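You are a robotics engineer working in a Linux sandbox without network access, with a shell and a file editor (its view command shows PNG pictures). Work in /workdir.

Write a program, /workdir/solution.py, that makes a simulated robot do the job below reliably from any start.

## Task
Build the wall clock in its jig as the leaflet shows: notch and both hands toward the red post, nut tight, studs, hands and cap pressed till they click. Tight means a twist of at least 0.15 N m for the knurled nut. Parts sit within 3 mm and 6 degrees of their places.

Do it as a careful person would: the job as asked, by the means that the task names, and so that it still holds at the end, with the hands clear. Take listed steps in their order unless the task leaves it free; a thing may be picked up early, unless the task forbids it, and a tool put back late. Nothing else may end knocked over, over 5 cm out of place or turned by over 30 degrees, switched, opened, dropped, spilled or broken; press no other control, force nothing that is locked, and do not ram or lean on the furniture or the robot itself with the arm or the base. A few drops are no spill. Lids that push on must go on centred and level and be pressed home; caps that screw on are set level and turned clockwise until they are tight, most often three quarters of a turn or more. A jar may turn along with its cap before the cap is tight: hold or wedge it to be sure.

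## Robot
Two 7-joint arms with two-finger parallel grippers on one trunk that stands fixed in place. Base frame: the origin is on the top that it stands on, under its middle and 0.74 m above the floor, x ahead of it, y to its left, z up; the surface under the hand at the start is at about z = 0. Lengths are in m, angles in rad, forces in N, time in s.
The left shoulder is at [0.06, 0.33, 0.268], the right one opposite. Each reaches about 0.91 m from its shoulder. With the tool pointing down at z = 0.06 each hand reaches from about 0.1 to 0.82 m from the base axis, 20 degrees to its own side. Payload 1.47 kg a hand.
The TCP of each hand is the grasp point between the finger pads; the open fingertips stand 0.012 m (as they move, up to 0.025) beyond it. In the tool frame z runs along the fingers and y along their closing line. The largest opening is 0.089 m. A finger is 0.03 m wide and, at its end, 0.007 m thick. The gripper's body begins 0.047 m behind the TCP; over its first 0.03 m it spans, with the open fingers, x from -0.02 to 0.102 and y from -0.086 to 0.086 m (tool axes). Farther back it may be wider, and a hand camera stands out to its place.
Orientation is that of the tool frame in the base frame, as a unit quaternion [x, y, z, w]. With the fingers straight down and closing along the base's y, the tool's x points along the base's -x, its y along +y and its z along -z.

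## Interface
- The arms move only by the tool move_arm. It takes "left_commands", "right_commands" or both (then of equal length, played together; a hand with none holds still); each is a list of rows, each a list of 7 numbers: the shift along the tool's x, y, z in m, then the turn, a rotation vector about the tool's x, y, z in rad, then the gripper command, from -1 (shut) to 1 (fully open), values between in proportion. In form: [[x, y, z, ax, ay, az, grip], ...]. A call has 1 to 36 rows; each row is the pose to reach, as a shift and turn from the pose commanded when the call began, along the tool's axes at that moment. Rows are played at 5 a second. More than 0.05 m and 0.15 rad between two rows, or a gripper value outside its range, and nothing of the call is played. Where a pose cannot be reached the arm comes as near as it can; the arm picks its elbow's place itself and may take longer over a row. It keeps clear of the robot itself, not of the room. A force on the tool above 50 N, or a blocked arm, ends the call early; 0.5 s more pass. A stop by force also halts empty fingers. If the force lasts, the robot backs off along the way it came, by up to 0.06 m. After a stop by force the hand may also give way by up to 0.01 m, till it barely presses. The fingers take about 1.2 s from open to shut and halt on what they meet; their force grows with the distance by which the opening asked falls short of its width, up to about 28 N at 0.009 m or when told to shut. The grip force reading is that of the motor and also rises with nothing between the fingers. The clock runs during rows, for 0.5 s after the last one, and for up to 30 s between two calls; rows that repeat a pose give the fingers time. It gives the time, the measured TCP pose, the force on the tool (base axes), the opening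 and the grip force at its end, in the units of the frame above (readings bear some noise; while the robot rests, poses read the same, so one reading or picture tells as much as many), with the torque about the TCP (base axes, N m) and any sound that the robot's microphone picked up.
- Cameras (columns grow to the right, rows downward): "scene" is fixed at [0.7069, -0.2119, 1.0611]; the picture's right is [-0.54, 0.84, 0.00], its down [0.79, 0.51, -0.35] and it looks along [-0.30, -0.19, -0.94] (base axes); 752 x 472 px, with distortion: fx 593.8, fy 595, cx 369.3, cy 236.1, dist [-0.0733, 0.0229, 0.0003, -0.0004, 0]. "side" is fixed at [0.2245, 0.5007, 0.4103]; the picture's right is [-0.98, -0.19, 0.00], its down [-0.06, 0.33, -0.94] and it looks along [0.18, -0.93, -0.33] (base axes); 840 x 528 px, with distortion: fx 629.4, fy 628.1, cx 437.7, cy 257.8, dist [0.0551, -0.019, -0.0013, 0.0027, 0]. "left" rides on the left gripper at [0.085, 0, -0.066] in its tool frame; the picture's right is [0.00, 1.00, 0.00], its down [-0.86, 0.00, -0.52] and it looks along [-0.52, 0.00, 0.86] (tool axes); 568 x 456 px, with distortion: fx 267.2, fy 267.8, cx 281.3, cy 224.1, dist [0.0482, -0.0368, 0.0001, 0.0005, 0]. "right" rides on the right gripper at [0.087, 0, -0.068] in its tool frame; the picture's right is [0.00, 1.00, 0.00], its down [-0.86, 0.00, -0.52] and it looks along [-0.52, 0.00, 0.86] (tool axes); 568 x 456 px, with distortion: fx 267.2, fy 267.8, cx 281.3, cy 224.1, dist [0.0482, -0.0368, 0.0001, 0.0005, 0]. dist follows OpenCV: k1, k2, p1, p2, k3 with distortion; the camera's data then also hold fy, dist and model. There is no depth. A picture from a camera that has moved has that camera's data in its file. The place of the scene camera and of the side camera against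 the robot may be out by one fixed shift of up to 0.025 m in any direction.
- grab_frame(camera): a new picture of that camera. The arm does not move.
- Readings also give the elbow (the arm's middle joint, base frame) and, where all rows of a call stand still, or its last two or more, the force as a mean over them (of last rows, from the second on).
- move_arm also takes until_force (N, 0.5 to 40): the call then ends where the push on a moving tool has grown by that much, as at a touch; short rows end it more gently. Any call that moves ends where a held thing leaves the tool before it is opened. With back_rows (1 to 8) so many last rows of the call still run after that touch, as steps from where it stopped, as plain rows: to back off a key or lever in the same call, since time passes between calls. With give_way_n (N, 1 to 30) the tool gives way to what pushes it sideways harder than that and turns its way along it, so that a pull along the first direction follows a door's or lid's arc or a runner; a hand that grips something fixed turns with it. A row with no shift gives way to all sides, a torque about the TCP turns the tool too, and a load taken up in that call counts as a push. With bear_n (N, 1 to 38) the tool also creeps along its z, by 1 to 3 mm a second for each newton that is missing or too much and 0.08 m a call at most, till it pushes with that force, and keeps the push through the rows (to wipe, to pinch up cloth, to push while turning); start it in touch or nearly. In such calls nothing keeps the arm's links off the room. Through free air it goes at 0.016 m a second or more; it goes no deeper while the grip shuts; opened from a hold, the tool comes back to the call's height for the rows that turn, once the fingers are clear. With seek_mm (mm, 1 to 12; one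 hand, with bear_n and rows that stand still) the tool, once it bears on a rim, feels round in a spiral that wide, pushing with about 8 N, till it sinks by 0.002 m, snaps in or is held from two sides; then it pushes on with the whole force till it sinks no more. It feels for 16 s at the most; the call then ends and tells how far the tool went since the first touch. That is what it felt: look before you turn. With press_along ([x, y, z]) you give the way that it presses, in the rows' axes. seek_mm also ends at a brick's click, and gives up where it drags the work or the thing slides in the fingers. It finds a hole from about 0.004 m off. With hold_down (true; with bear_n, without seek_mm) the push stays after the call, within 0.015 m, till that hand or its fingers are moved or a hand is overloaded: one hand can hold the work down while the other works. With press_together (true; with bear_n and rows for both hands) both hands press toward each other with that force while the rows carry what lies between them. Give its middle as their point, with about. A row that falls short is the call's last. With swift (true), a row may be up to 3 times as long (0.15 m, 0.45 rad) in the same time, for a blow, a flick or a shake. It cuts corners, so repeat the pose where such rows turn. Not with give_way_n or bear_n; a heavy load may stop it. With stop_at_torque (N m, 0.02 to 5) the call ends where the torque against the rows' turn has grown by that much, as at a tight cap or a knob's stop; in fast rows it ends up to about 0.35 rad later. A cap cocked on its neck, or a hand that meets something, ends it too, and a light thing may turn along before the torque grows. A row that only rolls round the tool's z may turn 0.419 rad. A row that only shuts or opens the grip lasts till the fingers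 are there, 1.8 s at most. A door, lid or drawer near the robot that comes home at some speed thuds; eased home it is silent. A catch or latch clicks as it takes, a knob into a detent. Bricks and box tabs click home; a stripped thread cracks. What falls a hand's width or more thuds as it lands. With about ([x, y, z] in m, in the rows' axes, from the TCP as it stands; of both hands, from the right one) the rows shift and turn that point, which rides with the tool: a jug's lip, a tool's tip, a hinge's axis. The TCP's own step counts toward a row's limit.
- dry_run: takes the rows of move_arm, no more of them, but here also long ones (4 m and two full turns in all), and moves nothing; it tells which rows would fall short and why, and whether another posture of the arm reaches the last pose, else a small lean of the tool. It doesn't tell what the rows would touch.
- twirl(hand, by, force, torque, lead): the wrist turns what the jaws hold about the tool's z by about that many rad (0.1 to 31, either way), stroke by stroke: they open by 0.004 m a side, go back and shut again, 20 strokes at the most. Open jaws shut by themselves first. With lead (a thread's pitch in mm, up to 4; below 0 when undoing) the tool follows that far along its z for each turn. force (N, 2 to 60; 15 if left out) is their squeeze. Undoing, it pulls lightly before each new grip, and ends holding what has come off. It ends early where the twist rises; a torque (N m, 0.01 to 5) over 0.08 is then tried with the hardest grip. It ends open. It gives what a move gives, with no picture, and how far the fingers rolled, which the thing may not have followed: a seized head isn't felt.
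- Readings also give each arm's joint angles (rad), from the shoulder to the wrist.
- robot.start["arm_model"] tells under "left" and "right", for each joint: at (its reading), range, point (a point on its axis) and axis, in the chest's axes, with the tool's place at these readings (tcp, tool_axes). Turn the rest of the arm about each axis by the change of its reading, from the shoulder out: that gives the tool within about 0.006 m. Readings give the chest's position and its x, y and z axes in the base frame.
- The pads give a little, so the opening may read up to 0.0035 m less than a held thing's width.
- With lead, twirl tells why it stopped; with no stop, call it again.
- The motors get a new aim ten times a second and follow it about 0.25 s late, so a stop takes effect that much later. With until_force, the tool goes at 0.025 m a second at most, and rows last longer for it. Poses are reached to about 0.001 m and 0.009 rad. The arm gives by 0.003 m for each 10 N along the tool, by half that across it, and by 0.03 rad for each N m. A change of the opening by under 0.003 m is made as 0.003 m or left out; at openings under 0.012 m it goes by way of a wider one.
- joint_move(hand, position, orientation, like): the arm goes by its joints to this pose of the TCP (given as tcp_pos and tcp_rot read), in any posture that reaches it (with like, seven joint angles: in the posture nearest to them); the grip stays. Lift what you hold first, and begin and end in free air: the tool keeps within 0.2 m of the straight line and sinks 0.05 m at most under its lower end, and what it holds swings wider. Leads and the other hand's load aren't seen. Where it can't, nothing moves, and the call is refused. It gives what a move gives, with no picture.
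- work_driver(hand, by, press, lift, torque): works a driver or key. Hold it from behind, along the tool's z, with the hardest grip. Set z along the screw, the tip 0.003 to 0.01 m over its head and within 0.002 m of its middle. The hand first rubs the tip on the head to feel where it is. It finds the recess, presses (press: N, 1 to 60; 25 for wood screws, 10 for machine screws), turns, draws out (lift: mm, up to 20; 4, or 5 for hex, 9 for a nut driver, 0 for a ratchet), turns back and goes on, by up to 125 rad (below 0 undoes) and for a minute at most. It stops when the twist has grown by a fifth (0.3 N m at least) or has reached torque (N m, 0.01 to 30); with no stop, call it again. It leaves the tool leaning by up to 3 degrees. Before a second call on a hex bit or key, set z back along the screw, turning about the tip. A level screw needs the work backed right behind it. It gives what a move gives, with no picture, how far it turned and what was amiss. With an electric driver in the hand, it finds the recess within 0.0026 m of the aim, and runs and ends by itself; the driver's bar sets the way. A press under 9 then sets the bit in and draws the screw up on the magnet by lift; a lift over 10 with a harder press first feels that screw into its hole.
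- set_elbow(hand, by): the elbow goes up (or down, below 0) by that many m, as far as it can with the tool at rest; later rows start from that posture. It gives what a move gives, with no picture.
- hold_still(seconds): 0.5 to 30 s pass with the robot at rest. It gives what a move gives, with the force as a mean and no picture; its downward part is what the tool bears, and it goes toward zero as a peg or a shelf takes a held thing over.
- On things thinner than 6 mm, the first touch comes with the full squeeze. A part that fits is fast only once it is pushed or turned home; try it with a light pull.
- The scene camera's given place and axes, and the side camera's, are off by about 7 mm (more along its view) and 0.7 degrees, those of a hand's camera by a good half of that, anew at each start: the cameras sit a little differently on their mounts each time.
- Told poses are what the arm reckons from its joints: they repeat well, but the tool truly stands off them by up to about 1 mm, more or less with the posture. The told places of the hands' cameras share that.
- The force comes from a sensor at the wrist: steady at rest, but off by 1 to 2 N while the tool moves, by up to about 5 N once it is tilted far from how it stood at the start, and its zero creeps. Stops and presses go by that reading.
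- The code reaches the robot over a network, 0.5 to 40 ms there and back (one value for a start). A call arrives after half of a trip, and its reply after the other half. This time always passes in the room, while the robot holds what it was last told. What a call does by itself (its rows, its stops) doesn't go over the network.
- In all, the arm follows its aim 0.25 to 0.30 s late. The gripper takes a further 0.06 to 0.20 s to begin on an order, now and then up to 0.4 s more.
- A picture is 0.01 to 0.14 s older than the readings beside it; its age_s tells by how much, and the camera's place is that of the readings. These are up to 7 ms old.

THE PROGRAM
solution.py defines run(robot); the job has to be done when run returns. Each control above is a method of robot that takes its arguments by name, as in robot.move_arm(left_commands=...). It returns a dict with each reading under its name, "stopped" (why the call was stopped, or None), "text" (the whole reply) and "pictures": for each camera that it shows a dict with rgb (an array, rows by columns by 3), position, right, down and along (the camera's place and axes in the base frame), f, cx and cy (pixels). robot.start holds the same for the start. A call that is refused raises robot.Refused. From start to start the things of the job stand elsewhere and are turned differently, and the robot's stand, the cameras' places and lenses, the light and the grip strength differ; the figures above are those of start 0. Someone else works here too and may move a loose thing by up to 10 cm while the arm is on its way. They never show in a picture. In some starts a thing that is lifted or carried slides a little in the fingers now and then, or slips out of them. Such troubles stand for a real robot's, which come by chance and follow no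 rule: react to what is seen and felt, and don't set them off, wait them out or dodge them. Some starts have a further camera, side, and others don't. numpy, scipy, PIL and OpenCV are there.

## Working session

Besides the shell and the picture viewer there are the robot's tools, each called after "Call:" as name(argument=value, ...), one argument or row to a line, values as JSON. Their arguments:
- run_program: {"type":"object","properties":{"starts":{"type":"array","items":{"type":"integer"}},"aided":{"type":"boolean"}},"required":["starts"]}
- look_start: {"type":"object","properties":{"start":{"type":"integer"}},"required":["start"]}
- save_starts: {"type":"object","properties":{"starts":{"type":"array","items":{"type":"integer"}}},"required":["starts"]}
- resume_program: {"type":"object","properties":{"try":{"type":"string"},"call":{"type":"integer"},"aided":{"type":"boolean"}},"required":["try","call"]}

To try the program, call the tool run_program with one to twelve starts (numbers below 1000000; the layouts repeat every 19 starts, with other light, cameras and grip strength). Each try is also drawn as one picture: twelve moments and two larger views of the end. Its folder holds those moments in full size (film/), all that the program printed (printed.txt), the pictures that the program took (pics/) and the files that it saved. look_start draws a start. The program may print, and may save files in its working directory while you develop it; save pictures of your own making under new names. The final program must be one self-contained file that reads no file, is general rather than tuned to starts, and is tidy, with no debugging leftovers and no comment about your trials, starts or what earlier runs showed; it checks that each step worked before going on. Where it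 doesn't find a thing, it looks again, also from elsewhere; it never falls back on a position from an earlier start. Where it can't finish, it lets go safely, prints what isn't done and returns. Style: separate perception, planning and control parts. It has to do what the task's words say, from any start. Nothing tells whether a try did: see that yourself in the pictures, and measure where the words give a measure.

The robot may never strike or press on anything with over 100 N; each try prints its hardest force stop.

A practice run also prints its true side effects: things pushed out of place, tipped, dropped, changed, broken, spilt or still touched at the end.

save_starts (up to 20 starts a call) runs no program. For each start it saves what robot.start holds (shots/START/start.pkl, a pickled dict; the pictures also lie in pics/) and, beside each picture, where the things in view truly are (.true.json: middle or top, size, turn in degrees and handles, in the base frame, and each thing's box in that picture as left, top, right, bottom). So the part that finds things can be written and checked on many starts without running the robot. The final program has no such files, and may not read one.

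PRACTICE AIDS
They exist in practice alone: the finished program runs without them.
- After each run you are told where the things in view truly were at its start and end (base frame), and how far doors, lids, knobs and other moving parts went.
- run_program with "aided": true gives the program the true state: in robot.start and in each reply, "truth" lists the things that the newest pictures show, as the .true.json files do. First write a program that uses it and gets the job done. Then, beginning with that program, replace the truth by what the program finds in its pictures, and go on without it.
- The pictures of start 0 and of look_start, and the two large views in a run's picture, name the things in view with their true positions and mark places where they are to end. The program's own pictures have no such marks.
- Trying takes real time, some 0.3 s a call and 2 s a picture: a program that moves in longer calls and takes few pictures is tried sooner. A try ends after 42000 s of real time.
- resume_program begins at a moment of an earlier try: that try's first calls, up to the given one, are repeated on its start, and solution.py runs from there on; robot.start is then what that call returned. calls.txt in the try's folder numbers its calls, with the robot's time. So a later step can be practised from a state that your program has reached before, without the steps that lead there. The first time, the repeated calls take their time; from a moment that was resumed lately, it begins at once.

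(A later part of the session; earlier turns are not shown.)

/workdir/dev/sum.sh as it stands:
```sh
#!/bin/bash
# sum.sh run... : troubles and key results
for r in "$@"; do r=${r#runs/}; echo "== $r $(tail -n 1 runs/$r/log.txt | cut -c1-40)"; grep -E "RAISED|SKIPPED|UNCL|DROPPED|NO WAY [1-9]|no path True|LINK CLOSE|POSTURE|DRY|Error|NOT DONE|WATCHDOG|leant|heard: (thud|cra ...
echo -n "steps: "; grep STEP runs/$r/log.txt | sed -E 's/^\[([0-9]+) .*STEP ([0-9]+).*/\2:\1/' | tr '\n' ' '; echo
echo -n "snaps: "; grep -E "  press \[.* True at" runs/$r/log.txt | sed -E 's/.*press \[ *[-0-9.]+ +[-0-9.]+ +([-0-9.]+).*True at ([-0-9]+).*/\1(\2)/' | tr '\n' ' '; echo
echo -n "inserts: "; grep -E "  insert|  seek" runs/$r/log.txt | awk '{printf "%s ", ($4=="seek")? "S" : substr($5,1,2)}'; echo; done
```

Call:
run_program(
  starts=[228,229,230,232,235,238,240,241,242,243,245,246],
)

```text
start 228: the program ran to its end; ended at 1271 s after 818 calls; force stops 0; side effects: none; picture: runs/056_start228/film.png
truly, at the start (base frame, m): steel hanger middle [0.224, -0.14, 0.023], turned 45.0 degrees; rubber washer middle [0.354, -0.269, 0.024], turned 135.0 degrees; poured clock face middle [0.636, -0.592, 0.043], turned 104.0 degrees; brass washer middle [0.317, -0.233, 0.023], turned 135.0 degrees; knurled nut middle [0.146, -0.051, 0.005], turned 89.0 degrees; hour stud middle [0.417, -0.111, 0.006], turned -117.0 degrees; hour stud middle [0.334, -0.421, 0.006], turned 151.0 degrees; hour stud middle [0.52, -0.253, 0.006], turned 13.0 degrees; hour stud middle [0.257, -0.405, 0.006], turned -51.0 degrees; short hour hand middle [0.295, -0.291, 0.026], turned 45.0 degrees; long minute hand middle [0.21, -0.207, 0.026], turned 45.0 degrees; white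 cap middle [0.196, -0.318, 0.006], turned 131.0 degrees; clock movement middle [0.463, -0.428, 0.075], turned 135.0 degrees; leaflet middle [0.268, -0.664, 0.133], turned 144.0 degrees; parts board middle [0.28, -0.202, 0.011], turned 135.0 degrees; drying stand middle [0.636, -0.592, 0.02], turned 104.0 degrees
truly, at the end (base frame, m): steel hanger middle [0.448, -0.442, 0.062], turned 133.0 degrees; rubber washer middle [0.462, -0.427, 0.064], turned 104.0 degrees; poured clock face middle [0.463, -0.428, 0.068], turned 135.0 degrees; brass washer middle [0.463, -0.427, 0.072], turned 104.0 degrees; knurled nut middle [0.463, -0.428, 0.078], turned -3.0 degrees; hour stud middle [0.407, -0.371, 0.074], turned 82.0 degrees; hour stud middle [0.52, -0.372, 0.074], turned 109.0 degrees; hour stud middle [0.406, -0.484, 0.074], turned 81.0 degrees; hour stud middle [0.519, -0.485, 0.074], turned 77.0 degrees; short hour hand middle [0.45, -0.438, 0.089], turned 131.0 degrees; long minute hand middle [0.444, -0.446, 0.096], turned 135.0 degrees; white cap middle [0.463, -0.428, 0.106], turned 123.0 degrees; clock movement middle [0.463, -0.428, 0.075], turned 135.0 degrees; leaflet middle [0.268, -0.664, 0.133], turned 144.0 degrees; drying stand middle [0.636, -0.592, 0.02], turned 104.0 degrees; parts board middle [0.28, -0.202, 0.011], turned 135.0 degrees

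start 229: the program ran to its end; ended at 1433 s after 940 calls; force stops 0; side effects: none; picture: runs/056_start229/film.png
truly, at the start (base frame, m): steel hanger middle [0.229, -0.164, 0.023], turned 42.0 degrees; rubber washer middle [0.352, -0.3, 0.024], turned 132.0 degrees; poured clock face middle [0.731, -0.55, 0.043], turned 132.0 degrees; brass washer middle [0.317, -0.261, 0.023], turned 132.0 degrees; knurled nut middle [0.403, -0.488, 0.005], turned -80.0 degrees; hour stud middle [0.566, -0.3, 0.006], turned -127.0 degrees; hour stud middle [0.283, -0.004, 0.006], turned 178.0 degrees; hour stud middle [0.381, -0.38, 0.006], turned 47.0 degrees; hour stud middle [0.291, -0.107, 0.008], turned 39.0 degrees; short hour hand middle [0.292, -0.318, 0.026], turned 42.0 degrees; long minute hand middle [0.211, -0.229, 0.026], turned 42.0 degrees; white cap middle [0.56, -0.501, 0.006], turned -92.0 degrees; leaflet middle [0.332, -0.659, 0.133], turned 137.0 degrees; clock movement middle [0.499, -0.392, 0.075], turned 135.0 degrees; parts board middle [0.281, -0.229, 0.011], turned 132.0 degrees
truly, at the end (base frame, m): steel hanger middle [0.483, -0.407, 0.062], turned 133.0 degrees; rubber washer middle [0.498, -0.392, 0.064], turned 104.0 degrees; poured clock face middle [0.498, -0.393, 0.069], turned 134.0 degrees; brass washer middle [0.498, -0.392, 0.072], turned 81.0 degrees; knurled nut middle [0.498, -0.392, 0.078], turned -61.0 degrees; hour stud middle [0.555, -0.337, 0.074], turned -26.0 degrees; hour stud middle [0.441, -0.449, 0.074], turned 91.0 degrees; hour stud middle [0.554, -0.45, 0.074], turned 67.0 degrees; hour stud middle [0.442, -0.336, 0.074], turned 99.0 degrees; short hour hand middle [0.486, -0.404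, 0.089], turned 135.0 degrees; long minute hand middle [0.479, -0.411, 0.096], turned 135.0 degrees; white cap middle [0.498, -0.392, 0.106], turned -61.0 degrees; clock movement middle [0.498, -0.392, 0.075], turned 135.0 degrees; leaflet middle [0.332, -0.659, 0.133], turned 137.0 degrees; parts board middle [0.281, -0.229, 0.011], turned 132.0 degrees; drying stand middle [0.731, -0.55, 0.02], turned 132.0 degrees

start 230: the program ran to its end; ended at 1430 s after 920 calls; force stops 0; side effects: none; picture: runs/056_start230/film.png
truly, at the start (base frame, m): steel hanger middle [0.134, 0.032, 0.023], turned 132.0 degrees; rubber washer middle [0.269, 0.155, 0.024], turned -138.0 degrees; poured clock face middle [0.401, 0.435, 0.043], turned -130.0 degrees; brass washer middle [0.231, 0.12, 0.023], turned -138.0 degrees; knurled nut middle [0.258, 0.331, 0.005], turned -144.0 degrees; hour stud middle [0.424, 0.337, 0.006], turned 133.0 degrees; hour stud middle [0.366, 0.06, 0.006], turned 159.0 degrees; hour stud middle [0.184, -0.103, 0.006], turned 81.0 degrees; hour stud middle [0.177, 0.287, 0.006], turned 67.0 degrees; short hour hand middle [0.288, 0.095, 0.026], turned 132.0 degrees; long minute hand middle [0.199, 0.014, 0.026], turned 132.0 degrees; white cap middle [0.459, 0.296, 0.006], turned 39.0 degrees; leaflet middle [0.567, 0.048, 0.133], turned -136.0 degrees; clock movement middle [0.357, 0.251, 0.075], turned -135.0 degrees; drying stand middle [0.402, 0.435, 0.02], turned -130.0 degrees; parts board middle [0.199, 0.084, 0.011], turned -138.0 degrees
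truly, at the end (base frame, m): steel hanger middle [0.371, 0.236, 0.062], turned -135.0 degrees; rubber washer middle [0.357, 0.251, 0.064], turned -106.0 degrees; poured clock face middle [0.356, 0.251, 0.068], turned -135.0 degrees; brass washer middle [0.357, 0.25, 0.072], turned -103.0 degrees; knurled nut middle [0.356, 0.251, 0.078], turned -173.0 degrees; hour stud middle [0.3, 0.194, 0.074], turned -164.0 degrees; hour stud middle [0.299, 0.307, 0.074], turned 56.0 degrees; hour stud middle [0.412, 0.308, 0.074], turned -97.0 degrees; hour stud middle [0.413, 0.195, 0.074], turned 45.0 degrees; short hour hand middle [0.368, 0.239, 0.089], turned -135.0 degrees; long minute hand middle [0.376, 0.233, 0.096], turned -133.0 degrees; white cap middle [0.356, 0.251, 0.106], turned 24.0 degrees; clock movement middle [0.356, 0.251, 0.075], turned -135.0 degrees; drying stand middle [0.402, 0.435, 0.02], turned -130.0 degrees; parts board middle [0.199, 0.084, 0.011], turned -138.0 degrees; leaflet middle [0.567, 0.048, 0.133], turned -136.0 degrees

start 232: the program ran to its end; ended at 1447 s after 957 calls; force stops 0; side effects: none; picture: runs/056_start232/film.png
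truly, at the start (base frame, m): steel hanger middle [0.252, 0.154, 0.023], turned 135.0 degrees; rubber washer middle [0.382, 0.283, 0.024], turned -135.0 degrees; poured clock face middle [0.603, 0.543, 0.043], turned -120.0 degrees; brass washer middle [0.345, 0.246, 0.023], turned -135.0 degrees; knurled nut middle [0.569, 0.292, 0.011], turned 152.0 degrees; hour stud middle [0.209, 0.096, 0.006], turned 74.0 degrees; hour stud middle [0.56, 0.366, 0.016], turned -178.0 degrees; hour stud middle [0.075, 0.138, 0.006], turned -109.0 degrees; hour stud middle [0.203, 0.412, 0.006], turned -74.0 degrees; short hour hand middle [0.403, 0.224, 0.026], turned 135.0 degrees; long minute hand middle [0.318, 0.139, 0.026], turned 135.0 degrees; white cap middle [0.47, 0.197, 0.006], turned -157.0 degrees; clock movement middle [0.498, 0.393, 0.075], turned -135.0 degrees; parts board middle [0.315, 0.209, 0.011], turned -135.0 degrees; leaflet middle [0.694, 0.184, 0.133], turned -146.0 degrees
truly, at the end (base frame, m): steel hanger middle [0.513, 0.377, 0.062], turned -136.0 degrees; rubber washer middle [0.499, 0.392, 0.064], turned -104.0 degrees; poured clock face middle [0.499, 0.393, 0.068], turned -135.0 degrees; brass washer middle [0.499, 0.392, 0.072], turned -106.0 degrees; knurled nut middle [0.498, 0.392, 0.078], turned -139.0 degrees; hour stud middle [0.442, 0.449, 0.074], turned 61.0 degrees; hour stud middle [0.442, 0.336, 0.074], turned 115.0 degrees; hour stud middle [0.556, 0.449, 0.074], turned 107.0 degrees; hour stud middle [0.555, 0.336, 0.074], turned 92.0 degrees; short hour hand middle [0.51, 0.38, 0.089], turned -134.0 degrees; long minute hand middle [0.517, 0.373, 0.096], turned -135.0 degrees; white cap middle [0.498, 0.392, 0.106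], turned -142.0 degrees; clock movement middle [0.498, 0.392, 0.075], turned -135.0 degrees; drying stand middle [0.603, 0.543, 0.02], turned -120.0 degrees; parts board middle [0.315, 0.209, 0.011], turned -135.0 degrees; leaflet middle [0.694, 0.183, 0.133], turned -146.0 degrees

start 235: the program ran to its end; ended at 1384 s after 895 calls; force stops 0; side effects: none; picture: runs/056_start235/film.png
truly, at the start (base frame, m): steel hanger middle [0.205, 0.104, 0.023], turned 134.0 degrees; rubber washer middle [0.336, 0.232, 0.024], turned -136.0 degrees; poured clock face middle [0.505, 0.537, 0.043], turned -166.0 degrees; brass washer middle [0.298, 0.195, 0.023], turned -136.0 degrees; knurled nut middle [0.26, -0.014, 0.005], turned -105.0 degrees; hour stud middle [0.131, 0.217, 0.006], turned 160.0 degrees; hour stud middle [0.372, 0.307, 0.016], turned -104.0 degrees; hour stud middle [0.072, 0.043, 0.006], turned -67.0 degrees; hour stud middle [0.069, 0.088, 0.006], turned -66.0 degrees; short hour hand middle [0.357, 0.173, 0.026], turned 134.0 degrees; long minute hand middle [0.271, 0.089, 0.026], turned 134.0 degrees; white cap middle [0.28, 0.349, 0.006], turned -16.0 degrees; clock movement middle [0.428, 0.322, 0.075], turned -135.0 degrees; drying stand middle [0.505, 0.537, 0.02], turned -166.0 degrees; leaflet middle [0.613, 0.092, 0.133], turned -142.0 degrees; parts board middle [0.268, 0.158, 0.011], turned -136.0 degrees
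truly, at the end (base frame, m): steel hanger middle [0.443, 0.306, 0.062], turned -135.0 degrees; rubber washer middle [0.427, 0.321, 0.064], turned -106.0 degrees; poured clock face middle [0.428, 0.322, 0.068], turned -136.0 degrees; knurled nut middle [0.428, 0.322, 0.078], turned -82.0 degrees; hour stud middle [0.484, 0.264, 0.074], turned 65.0 degrees; hour stud middle [0.486, 0.378, 0.074], turned -107.0 degrees; hour stud middle [0.371, 0.266, 0.074], turned 141.0 degrees; hour stud middle [0.373, 0.379, 0.074], turned 72.0 degrees; short hour hand middle [0.439, 0.31, 0.089], turned -135.0 degrees; long minute hand middle [0.446, 0.303, 0.096], turned -135.0 degrees; white cap middle [0.428, 0.322, 0.106], turned -151.0 degrees; clock movement middle [0.428, 0.322, 0.075], turned -135.0 degrees; drying stand middle [0.505, 0.537, 0.02], turned -166.0 degrees; parts board middle [0.268, 0.158, 0.011], turned -136.0 degrees; leaflet middle [0.613, 0.092, 0.133], turned -142.0 degrees

start 238: the program ran to its end; ended at 1401 s after 908 calls; force stops 0; side effects: none; picture: runs/056_start238/film.png
truly, at the start (base frame, m): steel hanger middle [0.297, -0.101, 0.023], turned 19.0 degrees; rubber washer middle [0.357, -0.274, 0.024], turned 109.0 degrees; poured clock face middle [0.697, -0.592, 0.043], turned 160.0 degrees; brass washer middle [0.34, -0.225, 0.023], turned 109.0 degrees; knurled nut middle [0.576, -0.333, 0.005], turned -109.0 degrees; hour stud middle [0.52, -0.472, 0.016], turned 61.0 degrees; hour stud middle [0.536, -0.408, 0.016], turned 153.0 degrees; hour stud middle [0.231, -0.309, 0.006], turned -144.0 degrees; hour stud middle [0.521, -0.257, 0.006], turned -173.0 degrees; short hour hand middle [0.295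, -0.268, 0.026], turned 19.0 degrees; long minute hand middle [0.255, -0.154, 0.026], turned 19.0 degrees; white cap middle [0.568, -0.472, 0.006], turned 41.0 degrees; parts board middle [0.32, -0.181, 0.011], turned 109.0 degrees; leaflet middle [0.278, -0.676, 0.133], turned 148.0 degrees; clock movement middle [0.463, -0.428, 0.075], turned 135.0 degrees
truly, at the end (base frame, m): steel hanger middle [0.448, -0.443, 0.062], turned 136.0 degrees; rubber washer middle [0.463, -0.428, 0.064], turned 77.0 degrees; poured clock face middle [0.463, -0.428, 0.068], turned 135.0 degrees; brass washer middle [0.463, -0.428, 0.072], turned 75.0 degrees; knurled nut middle [0.463, -0.428, 0.078], turned -143.0 degrees; hour stud middle [0.406, -0.372, 0.074], turned 89.0 degrees; hour stud middle [0.407, -0.485, 0.074], turned 69.0 degrees; hour stud middle [0.519, -0.371, 0.074], turned -58.0 degrees; hour stud middle [0.52, -0.484, 0.074], turned 80.0 degrees; short hour hand middle [0.451, -0.439, 0.089], turned 133.0 degrees; long minute hand middle [0.444, -0.447, 0.096], turned 135.0 degrees; white cap middle [0.463, -0.428, 0.106], turned 34.0 degrees; clock movement middle [0.463, -0.428, 0.075], turned 135.0 degrees; leaflet middle [0.278, -0.676, 0.133], turned 148.0 degrees; parts board middle [0.32, -0.181, 0.011], turned 109.0 degrees; drying stand middle [0.697, -0.592, 0.02], turned 160.0 degrees

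start 240: the program ran to its end; ended at 1270 s after 802 calls; force stops 0; side effects: none; picture: runs/056_start240/film.png
truly, at the start (base frame, m): steel hanger middle [0.26, -0.146, 0.023], turned 45.0 degrees; rubber washer middle [0.389, -0.276, 0.024], turned 135.0 degrees; poured clock face middle [0.674, -0.614, 0.043], turned 169.0 degrees; brass washer middle [0.352, -0.239, 0.023], turned 135.0 degrees; knurled nut middle [0.297, -0.383, 0.005], turned -118.0 degrees; hour stud middle [0.185, -0.069, 0.006], turned 63.0 degrees; hour stud middle [0.176, -0.108, 0.006], turned 161.0 degrees; hour stud middle [0.261, -0.361, 0.006], turned -6.0 degrees; hour stud middle [0.451, -0.279, 0.006], turned -154.0 degrees; short hour hand middle [0.33, -0.297, 0.026], turned 45.0 degrees; long minute hand middle [0.245, -0.212, 0.026], turned 45.0 degrees; white cap middle [0.292, -0.111, 0.02], turned -104.0 degrees; leaflet middle [0.325, -0.64, 0.133], turned 132.0 degrees; clock movement middle [0.499, -0.392, 0.075], turned 135.0 degrees; parts board middle [0.315, -0.209, 0.011], turned 135.0 degrees; drying stand middle [0.674, -0.614, 0.02], turned 169.0 degrees
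truly, at the end (base frame, m): steel hanger middle [0.483, -0.407, 0.062], turned 135.0 degrees; rubber washer middle [0.498, -0.393, 0.064], turned 105.0 degrees; poured clock face middle [0.498, -0.391, 0.068], turned 136.0 degrees; brass washer middle [0.498, -0.392, 0.072], turned 104.0 degrees; knurled nut middle [0.498, -0.392, 0.078], turned -125.0 degrees; hour stud middle [0.554, -0.334, 0.074], turned 89.0 degrees; hour stud middle [0.441, -0.335, 0.074], turned 91.0 degrees; hour stud middle [0.555, -0.447, 0.074], turned 92.0 degrees; hour stud middle [0.442, -0.449, 0.074], turned 86.0 degrees; short hour hand middle [0.486, -0.404, 0.089], turned 135.0 degrees; long minute hand middle [0.48, -0.411, 0.096], turned 136.0 degrees; white cap middle [0.498, -0.392, 0.106], turned -150.0 degrees; clock movement middle [0.498, -0.392, 0.075], turned 135.0 degrees; parts board middle [0.315, -0.209, 0.011], turned 135.0 degrees; leaflet middle [0.325, -0.64, 0.133], turned 132.0 degrees; drying stand middle [0.674, -0.614, 0.02], turned 169.0 degrees

start 241: the program ran to its end; ended at 1562 s after 1009 calls; force stops 0; side effects: none; picture: runs/056_start241/film.png
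truly, at the start (base frame, m): steel hanger middle [0.147, 0.015, 0.023], turned 129.0 degrees; rubber washer middle [0.289, 0.13, 0.024], turned -141.0 degrees; poured clock face middle [0.47, 0.443, 0.043], turned -129.0 degrees; brass washer middle [0.249, 0.097, 0.023], turned -141.0 degrees; knurled nut middle [0.4, 0.213, 0.015], turned 147.0 degrees; hour stud middle [0.297, 0.402, 0.006], turned 173.0 degrees; hour stud middle [0.261, 0.304, 0.006], turned 56.0 degrees; hour stud middle [0.375, 0.125, 0.008], turned -119.0 degrees; hour stud middle [0.106, -0.12, 0.006], turned -22.0 degrees; short hour hand middle [0.305, 0.069, 0.026], turned 129.0 degrees; long minute hand middle [0.211, -0.006, 0.026], turned 129.0 degrees; white cap middle [0.414, 0.256, 0.016], turned -124.0 degrees; leaflet middle [0.549, 0.028, 0.133], turned -132.0 degrees; clock movement middle [0.357, 0.251, 0.075], turned -135.0 degrees; drying stand middle [0.47, 0.443, 0.02], turned -129.0 degrees; parts board middle [0.215, 0.063, 0.011], turned -141.0 degrees
truly, at the end (base frame, m): steel hanger middle [0.371, 0.236, 0.062], turned -136.0 degrees; rubber washer middle [0.356, 0.251, 0.064], turned -99.0 degrees; poured clock face middle [0.356, 0.251, 0.068], turned -135.0 degrees; brass washer middle [0.357, 0.251, 0.072], turned -106.0 degrees; knurled nut middle [0.357, 0.251, 0.078], turned 96.0 degrees; hour stud middle [0.413, 0.194, 0.074], turned 10.0 degrees; hour stud middle [0.3, 0.308, 0.074], turned 113.0 degrees; hour stud middle [0.3, 0.195, 0.074], turned -128.0 degrees; hour stud middle [0.413, 0.307, 0.074], turned -97.0 degrees; short hour hand middle [0.368, 0.239, 0.089], turned -135.0 degrees; long minute hand middle [0.376, 0.233, 0.096], turned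 -132.0 degrees; white cap middle [0.357, 0.251, 0.106], turned -125.0 degrees; clock movement middle [0.357, 0.251, 0.075], turned -135.0 degrees; drying stand middle [0.47, 0.443, 0.02], turned -129.0 degrees; parts board middle [0.215, 0.063, 0.011], turned -141.0 degrees; leaflet middle [0.549, 0.028, 0.133], turned -132.0 degrees

start 242: the program ran to its end; ended at 1370 s after 870 calls; force stops 0; side effects: none; picture: runs/056_start242/film.png
truly, at the start (base frame, m): steel hanger middle [0.252, 0.154, 0.023], turned 135.0 degrees; rubber washer middle [0.382, 0.283, 0.024], turned -135.0 degrees; poured clock face middle [0.7, 0.596, 0.043], turned -137.0 degrees; brass washer middle [0.345, 0.246, 0.023], turned -135.0 degrees; knurled nut middle [0.458, 0.003, 0.005], turned 177.0 degrees; hour stud middle [0.188, 0.319, 0.006], turned -94.0 degrees; hour stud middle [0.199, 0.276, 0.006], turned -21.0 degrees; hour stud middle [0.465, 0.358, 0.016], turned 161.0 degrees; hour stud middle [0.502, 0.166, 0.006], turned 156.0 degrees; short hour hand middle [0.403, 0.224, 0.026], turned 135.0 degrees; long minute hand middle [0.318, 0.139, 0.026], turned 135.0 degrees; white cap middle [0.53, 0.236, 0.006], turned 6.0 degrees; clock movement middle [0.498, 0.393, 0.075], turned -135.0 degrees; parts board middle [0.315, 0.209, 0.011], turned -135.0 degrees; drying stand middle [0.7, 0.595, 0.02], turned -137.0 degrees; leaflet middle [0.708, 0.133, 0.133], turned -135.0 degrees
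truly, at the end (base frame, m): steel hanger middle [0.512, 0.377, 0.062], turned -136.0 degrees; rubber washer middle [0.498, 0.393, 0.064], turned -106.0 degrees; poured clock face middle [0.498, 0.393, 0.068], turned -135.0 degrees; brass washer middle [0.498, 0.393, 0.072], turned -106.0 degrees; knurled nut middle [0.498, 0.392, 0.078], turned -155.0 degrees; hour stud middle [0.441, 0.336, 0.074], turned 59.0 degrees; hour stud middle [0.441, 0.449, 0.074], turned 60.0 degrees; hour stud middle [0.554, 0.449, 0.074], turned -127.0 degrees; hour stud middle [0.554, 0.336, 0.074], turned -99.0 degrees; short hour hand middle [0.51, 0.38, 0.089], turned -135.0 degrees; long minute hand middle [0.517, 0.373, 0.096], turned -135.0 degrees; white cap middle [0.498, 0.392, 0.106], turned 21.0 degrees; clock movement middle [0.498, 0.392, 0.075], turned -135.0 degrees; parts board middle [0.315, 0.209, 0.011], turned -135.0 degrees; leaflet middle [0.708, 0.133, 0.133], turned -135.0 degrees; drying stand middle [0.7, 0.595, 0.02], turned -137.0 degrees

start 243: the program ran to its end; ended at 1415 s after 907 calls; force stops 0; side effects: none; picture: runs/056_start243/film.png
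truly, at the start (base frame, m): steel hanger middle [0.237, -0.195, 0.023], turned 38.0 degrees; rubber washer middle [0.349, -0.339, 0.024], turned 128.0 degrees; poured clock face middle [0.673, -0.604, 0.043], turned 100.0 degrees; brass washer middle [0.317, -0.298, 0.023], turned 128.0 degrees; knurled nut middle [0.182, -0.339, 0.005], turned -138.0 degrees; hour stud middle [0.432, -0.343, 0.006], turned 112.0 degrees; hour stud middle [0.473, -0.53, 0.006], turned -35.0 degrees; hour stud middle [0.466, -0.08, 0.006], turned 55.0 degrees; hour stud middle [0.527, -0.224, 0.006], turned -79.0 degrees; short hour hand middle [0.288, -0.354, 0.026], turned 38.0 degrees; long minute hand middle [0.214, -0.259, 0.026], turned 38.0 degrees; white cap middle [0.289, -0.276, 0.02], turned 179.0 degrees; clock movement middle [0.463, -0.428, 0.075], turned 135.0 degrees; leaflet middle [0.374, -0.705, 0.133], turned 128.0 degrees; parts board middle [0.284, -0.264, 0.011], turned 128.0 degrees; drying stand middle [0.673, -0.604, 0.02], turned 100.0 degrees
truly, at the end (base frame, m): steel hanger middle [0.449, -0.441, 0.062], turned 135.0 degrees; rubber washer middle [0.463, -0.427, 0.064], turned 105.0 degrees; poured clock face middle [0.464, -0.427, 0.068], turned 135.0 degrees; brass washer middle [0.464, -0.427, 0.072], turned 79.0 degrees; knurled nut middle [0.463, -0.427, 0.078], turned -144.0 degrees; hour stud middle [0.408, -0.37, 0.074], turned 54.0 degrees; hour stud middle [0.521, -0.371, 0.074], turned 88.0 degrees; hour stud middle [0.52, -0.484, 0.074], turned 78.0 degrees; hour stud middle [0.407, -0.484, 0.074], turned 106.0 degrees; short hour hand middle [0.451, -0.439, 0.089], turned 135.0 degrees; long minute hand middle [0.445, -0.446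, 0.096], turned 136.0 degrees; white cap middle [0.463, -0.427, 0.106], turned 117.0 degrees; clock movement middle [0.463, -0.427, 0.075], turned 135.0 degrees; parts board middle [0.284, -0.264, 0.011], turned 128.0 degrees; leaflet middle [0.374, -0.705, 0.133], turned 128.0 degrees; drying stand middle [0.673, -0.604, 0.02], turned 100.0 degrees

start 245: the program ran to its end; ended at 1402 s after 880 calls; force stops 0; side effects: none; picture: runs/056_start245/film.png
truly, at the start (base frame, m): steel hanger middle [0.189, -0.146, 0.023], turned 45.0 degrees; rubber washer middle [0.318, -0.276, 0.024], turned 135.0 degrees; poured clock face middle [0.645, -0.452, 0.043], turned 171.0 degrees; brass washer middle [0.281, -0.239, 0.023], turned 135.0 degrees; knurled nut middle [0.218, -0.308, 0.012], turned -19.0 degrees; hour stud middle [0.524, -0.327, 0.006], turned -161.0 degrees; hour stud middle [0.382, -0.458, 0.016], turned 86.0 degrees; hour stud middle [0.113, -0.25, 0.006], turned 24.0 degrees; hour stud middle [0.472, -0.128, 0.006], turned 107.0 degrees; short hour hand middle [0.259, -0.297, 0.026], turned 45.0 degrees; long minute hand middle [0.174, -0.212, 0.026], turned 45.0 degrees; white cap middle [0.364, -0.029, 0.006], turned 36.0 degrees; clock movement middle [0.428, -0.392, 0.075], turned 135.0 degrees; leaflet middle [0.22, -0.601, 0.133], turned 133.0 degrees; parts board middle [0.244, -0.209, 0.011], turned 135.0 degrees; drying stand middle [0.645, -0.452, 0.02], turned 171.0 degrees
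truly, at the end (base frame, m): steel hanger middle [0.413, -0.406, 0.062], turned 135.0 degrees; rubber washer middle [0.428, -0.391, 0.064], turned 105.0 degrees; poured clock face middle [0.428, -0.391, 0.068], turned 135.0 degrees; brass washer middle [0.427, -0.391, 0.072], turned 106.0 degrees; knurled nut middle [0.428, -0.392, 0.078], turned 2.0 degrees; hour stud middle [0.485, -0.447, 0.074], turned 15.0 degrees; hour stud middle [0.371, -0.335, 0.074], turned 126.0 degrees; hour stud middle [0.484, -0.334, 0.074], turned 57.0 degrees; hour stud middle [0.371, -0.448, 0.074], turned 79.0 degrees; short hour hand middle [0.415, -0.402, 0.089], turned 128.0 degrees; long minute hand middle [0.409, -0.41, 0.096], turned 135.0 degrees; white cap middle [0.428, -0.392, 0.106], turned -10.0 degrees; clock movement middle [0.428, -0.392, 0.075], turned 135.0 degrees; drying stand middle [0.645, -0.452, 0.02], turned 171.0 degrees; parts board middle [0.244, -0.209, 0.011], turned 135.0 degrees; leaflet middle [0.22, -0.601, 0.133], turned 133.0 degrees
Not done: the hour hand does not point to the red post

start 246: the program ran to its end; ended at 1414 s after 898 calls; force stops 0; side effects: none; picture: runs/056_start246/film.png
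truly, at the start (base frame, m): steel hanger middle [0.278, -0.175, 0.023], turned 47.0 degrees; rubber washer middle [0.412, -0.299, 0.024], turned 137.0 degrees; poured clock face middle [0.678, -0.588, 0.043], turned 140.0 degrees; brass washer middle [0.374, -0.263, 0.023], turned 137.0 degrees; knurled nut middle [0.387, -0.377, 0.012], turned 145.0 degrees; hour stud middle [0.248, -0.074, 0.006], turned 101.0 degrees; hour stud middle [0.653, -0.196, 0.006], turned 4.0 degrees; hour stud middle [0.518, -0.097, 0.006], turned -98.0 degrees; hour stud middle [0.297, -0.349, 0.006], turned 119.0 degrees; short hour hand middle [0.354, -0.323, 0.026], turned 47.0 degrees; long minute hand middle [0.266, -0.241, 0.026], turned 47.0 degrees; white cap middle [0.65, -0.394, 0.006], turned 76.0 degrees; leaflet middle [0.267, -0.604, 0.133], turned 121.0 degrees; clock movement middle [0.534, -0.428, 0.075], turned 135.0 degrees; parts board middle [0.335, -0.235, 0.011], turned 137.0 degrees; drying stand middle [0.678, -0.588, 0.02], turned 140.0 degrees
truly, at the end (base frame, m): steel hanger middle [0.519, -0.442, 0.062], turned 135.0 degrees; rubber washer middle [0.534, -0.428, 0.064], turned 130.0 degrees; poured clock face middle [0.534, -0.429, 0.068], turned 135.0 degrees; brass washer middle [0.534, -0.428, 0.072], turned 104.0 degrees; knurled nut middle [0.533, -0.428, 0.078], turned 98.0 degrees; hour stud middle [0.478, -0.372, 0.074], turned 90.0 degrees; hour stud middle [0.59, -0.486, 0.074], turned 96.0 degrees; hour stud middle [0.477, -0.485, 0.074], turned 87.0 degrees; hour stud middle [0.591, -0.372, 0.074], turned 14.0 degrees; short hour hand middle [0.522, -0.439, 0.089], turned 133.0 degrees; long minute hand middle [0.515, -0.447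, 0.096], turned 135.0 degrees; white cap middle [0.533, -0.428, 0.106], turned 99.0 degrees; clock movement middle [0.533, -0.428, 0.075], turned 135.0 degrees; drying stand middle [0.678, -0.588, 0.02], turned 140.0 degrees; leaflet middle [0.267, -0.604, 0.133], turned 121.0 degrees; parts board middle [0.336, -0.234, 0.011], turned 138.0 degrees
```

```bash
cd /workdir && ls runs && bash dev/sum.sh runs/056* | grep -v "^steps\|^snaps\|^inserts" | cut -c1-260 | head -120
```

```text
040_start26
040_start29
040_start32
040_start33
040_start37
040_start45
043_start39
043_start40
043_start41
043_start43
043_start44
043_start53
043_start54
043_start55
044_start102
044_start105
044_start106
044_start107
044_start108
044_start109
044_start113
044_start190
044_start191
044_start99
045_start102
045_start106
045_start108
052_start106
054_start106
055_start211
055_start212
055_start214
055_start215
055_start216
055_start217
055_start218
055_start220
055_start222
055_start224
055_start225
055_start226
056_start228
056_start229
056_start230
056_start232
056_start235
056_start238
056_start240
056_start241
056_start242
056_start243
056_start245
056_start246
== 056_start228 [817 1271 1749] END
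399 LINK CLOSE -5.7 solid 5 ball 5 [ 1.279 -0.759 -1.286 2.7 2.201 -0.96 -1.527]
400 LINK CLOSE -5.43 solid 5 ball 5 [ 1.281 -0.759 -1.286 2.7 2.201 -0.96 -1.527]
742 NO WAY 36 0
745 NO WAY 18 0
== 056_start229 [939 1433 2017] END
383 RAISED the stud has moved
389 POSTURE differs 0.264 [ 0.707 0.003 0.269 2.47 -0.017 0.806 -0.093]
862 POSTURE differs 0.288 [-0.438 0.005 0.297 2.267 0. 0.866 -0.929]
883 POSTURE differs 0.286 [-0.394 0.012 0.304 2.173 -0.253 1.07 -1.004]
== 056_start230 [919 1430 2080] END
128 RAISED the fingers cannot get at a stud
136 RAISED the fingers cannot get at a stud
143 RAISED the fingers cannot get at a stud
150 RAISED the fingers cannot get at a stud
158 RAISED the fingers cannot get at a stud
165 RAISED the fingers cannot get at a stud
374 NO WAY 36 0
377 NO WAY 18 0
673 NO WAY 13 0
== 056_start232 [956 1447 2187] END
494 POSTURE differs 0.710 [ 0.967 -0.099 0.131 2.646 -0.274 0.693 1.473]
495 RAISED the stud slipped out of the fingers
496 DROPPED stud at [ 51.49 -439.86 52.48]
== 056_start235 [894 1384 2072] END
36 POSTURE differs 0.268 [ 0.836 -0.037 0.267 2.143 0.176 0.955 -1.091]
318 NO WAY 36 0
321 NO WAY 18 0
599 POSTURE differs 0.252 [ 0.614 0.047 0.414 2.431 -1.185 -0.243 -1.642]
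== 056_start238 [907 1401 2000] END
610 NO WAY 36 0
613 NO WAY 18 0
616 NO WAY 36 0
619 NO WAY 18 0
== 056_start240 [801 1270 1871] END
81 RAISED the fingers met something above the stud
105 RAISED the stud turned in the fingers
389 POSTURE differs 0.286 [-0.225 0.003 -0.035 2.372 -0.932 0.408 0.281]
498 LINK CLOSE -11.93 solid 5 ball 5 [ 1.11 -0.541 0.049 2.99 0.037 0.693 -1.663]
499 LINK CLOSE -11.4 solid 5 ball 5 [ 1.11 -0.539 0.049 2.99 0.037 0.691 -1.663]
== 056_start241 [1008 1562 2230] END
133 RAISED the stud has moved
207 NO WAY 8 8
209 NO WAY 8 8
209 NO WAY 5 5
211 NO WAY 8 8
211 NO WAY 4 4
213 NO WAY 8 8
213 NO WAY 8 8
213 NO WAY 8 8
213 NO WAY 8 8
213 NO WAY 8 8
213 NO WAY 8 8
213 NO WAY 8 8
213 NO WAY 8 8
213 NO WAY 8 8
213 NO WAY 8 8
215 NO WAY 8 8
215 NO WAY 8 8
215 NO WAY 8 8
215 NO WAY 8 8
215 NO WAY 8 8
215 NO WAY 8 8
215 NO WAY 8 8
215 NO WAY 8 8
215 NO WAY 8 8
215 NO WAY 8 8
== 056_start242 [869 1370 1932] END
77 RAISED the fingers met something above the stud
102 RAISED the fingers missed the stud
326 POSTURE differs 0.345 [ 0.195 -0.003 -0.344 2.278 0.009 0.852 -0.419]
520 NO WAY 36 0
524 NO WAY 18 0
== 056_start243 [906 1415 1990] END
193 POSTURE differs 0.277 [ 0.024 -0.03 -0.278 2.196 0.059 1.204 0.243]
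196 POSTURE differs 0.254 [ 0.056 -0.045 -0.251 2.222 -0.175 1.159 -0.579]
329 NO WAY 36 0
332 NO WAY 18 0
593 POSTURE differs 0.251 [ 0.031 -0.012 0.251 2.529 0.237 0.602 1.66 ]
== 056_start245 [879 1402 2043] END
149 RAISED the hanger slipped out of the fingers
150 DROPPED hanger at [ -0.24 -0.72 127.2 ]
468 POSTURE differs 0.271 [ 0.14 -0.028 0.271 2.513 0.173 0.749 0.801]
637 NO WAY 36 0
641 NO WAY 18 0
879 NOT DONE the hour hand does not point to the red post
== 056_start246 [897 1414 1981] END
112 LINK CLOSE -1.2 solid 5 ball 5 [ 0.616 -0.487 0.002 2.92 0.002 0.707 1.367]
496 POSTURE differs 0.303 [ 0.042 -0.019 0.297 2.456 0.12 0.665 1.475]
678 POSTURE differs 1.521 [ 0.047 -0.262 -0.089 2.7 -0.044 0.698 0.531]
679 RAISED the hour hand slipped out of the fingers
680 DROPPED hour hand at [ 41.01 -161.55 80.59]
820 POSTURE differs 0.295 [ 0.667 -0.026 -0.489 2.409 1.487 0.058 1.801]
```

```bash
cd /workdir; wc -l src/*.py
```

```text
   174 src/00_head.py
   207 src/10_models.py
   344 src/20_perception.py
   202 src/22_silhouettes.py
   301 src/24_search.py
   224 src/30_planning.py
   195 src/32_bench.py
   261 src/34_grasps.py
   187 src/40_control.py
   291 src/45_rig.py
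   287 src/47_scout.py
   650 src/50_job.py
    45 src/60_debug.py
  3368 total
```

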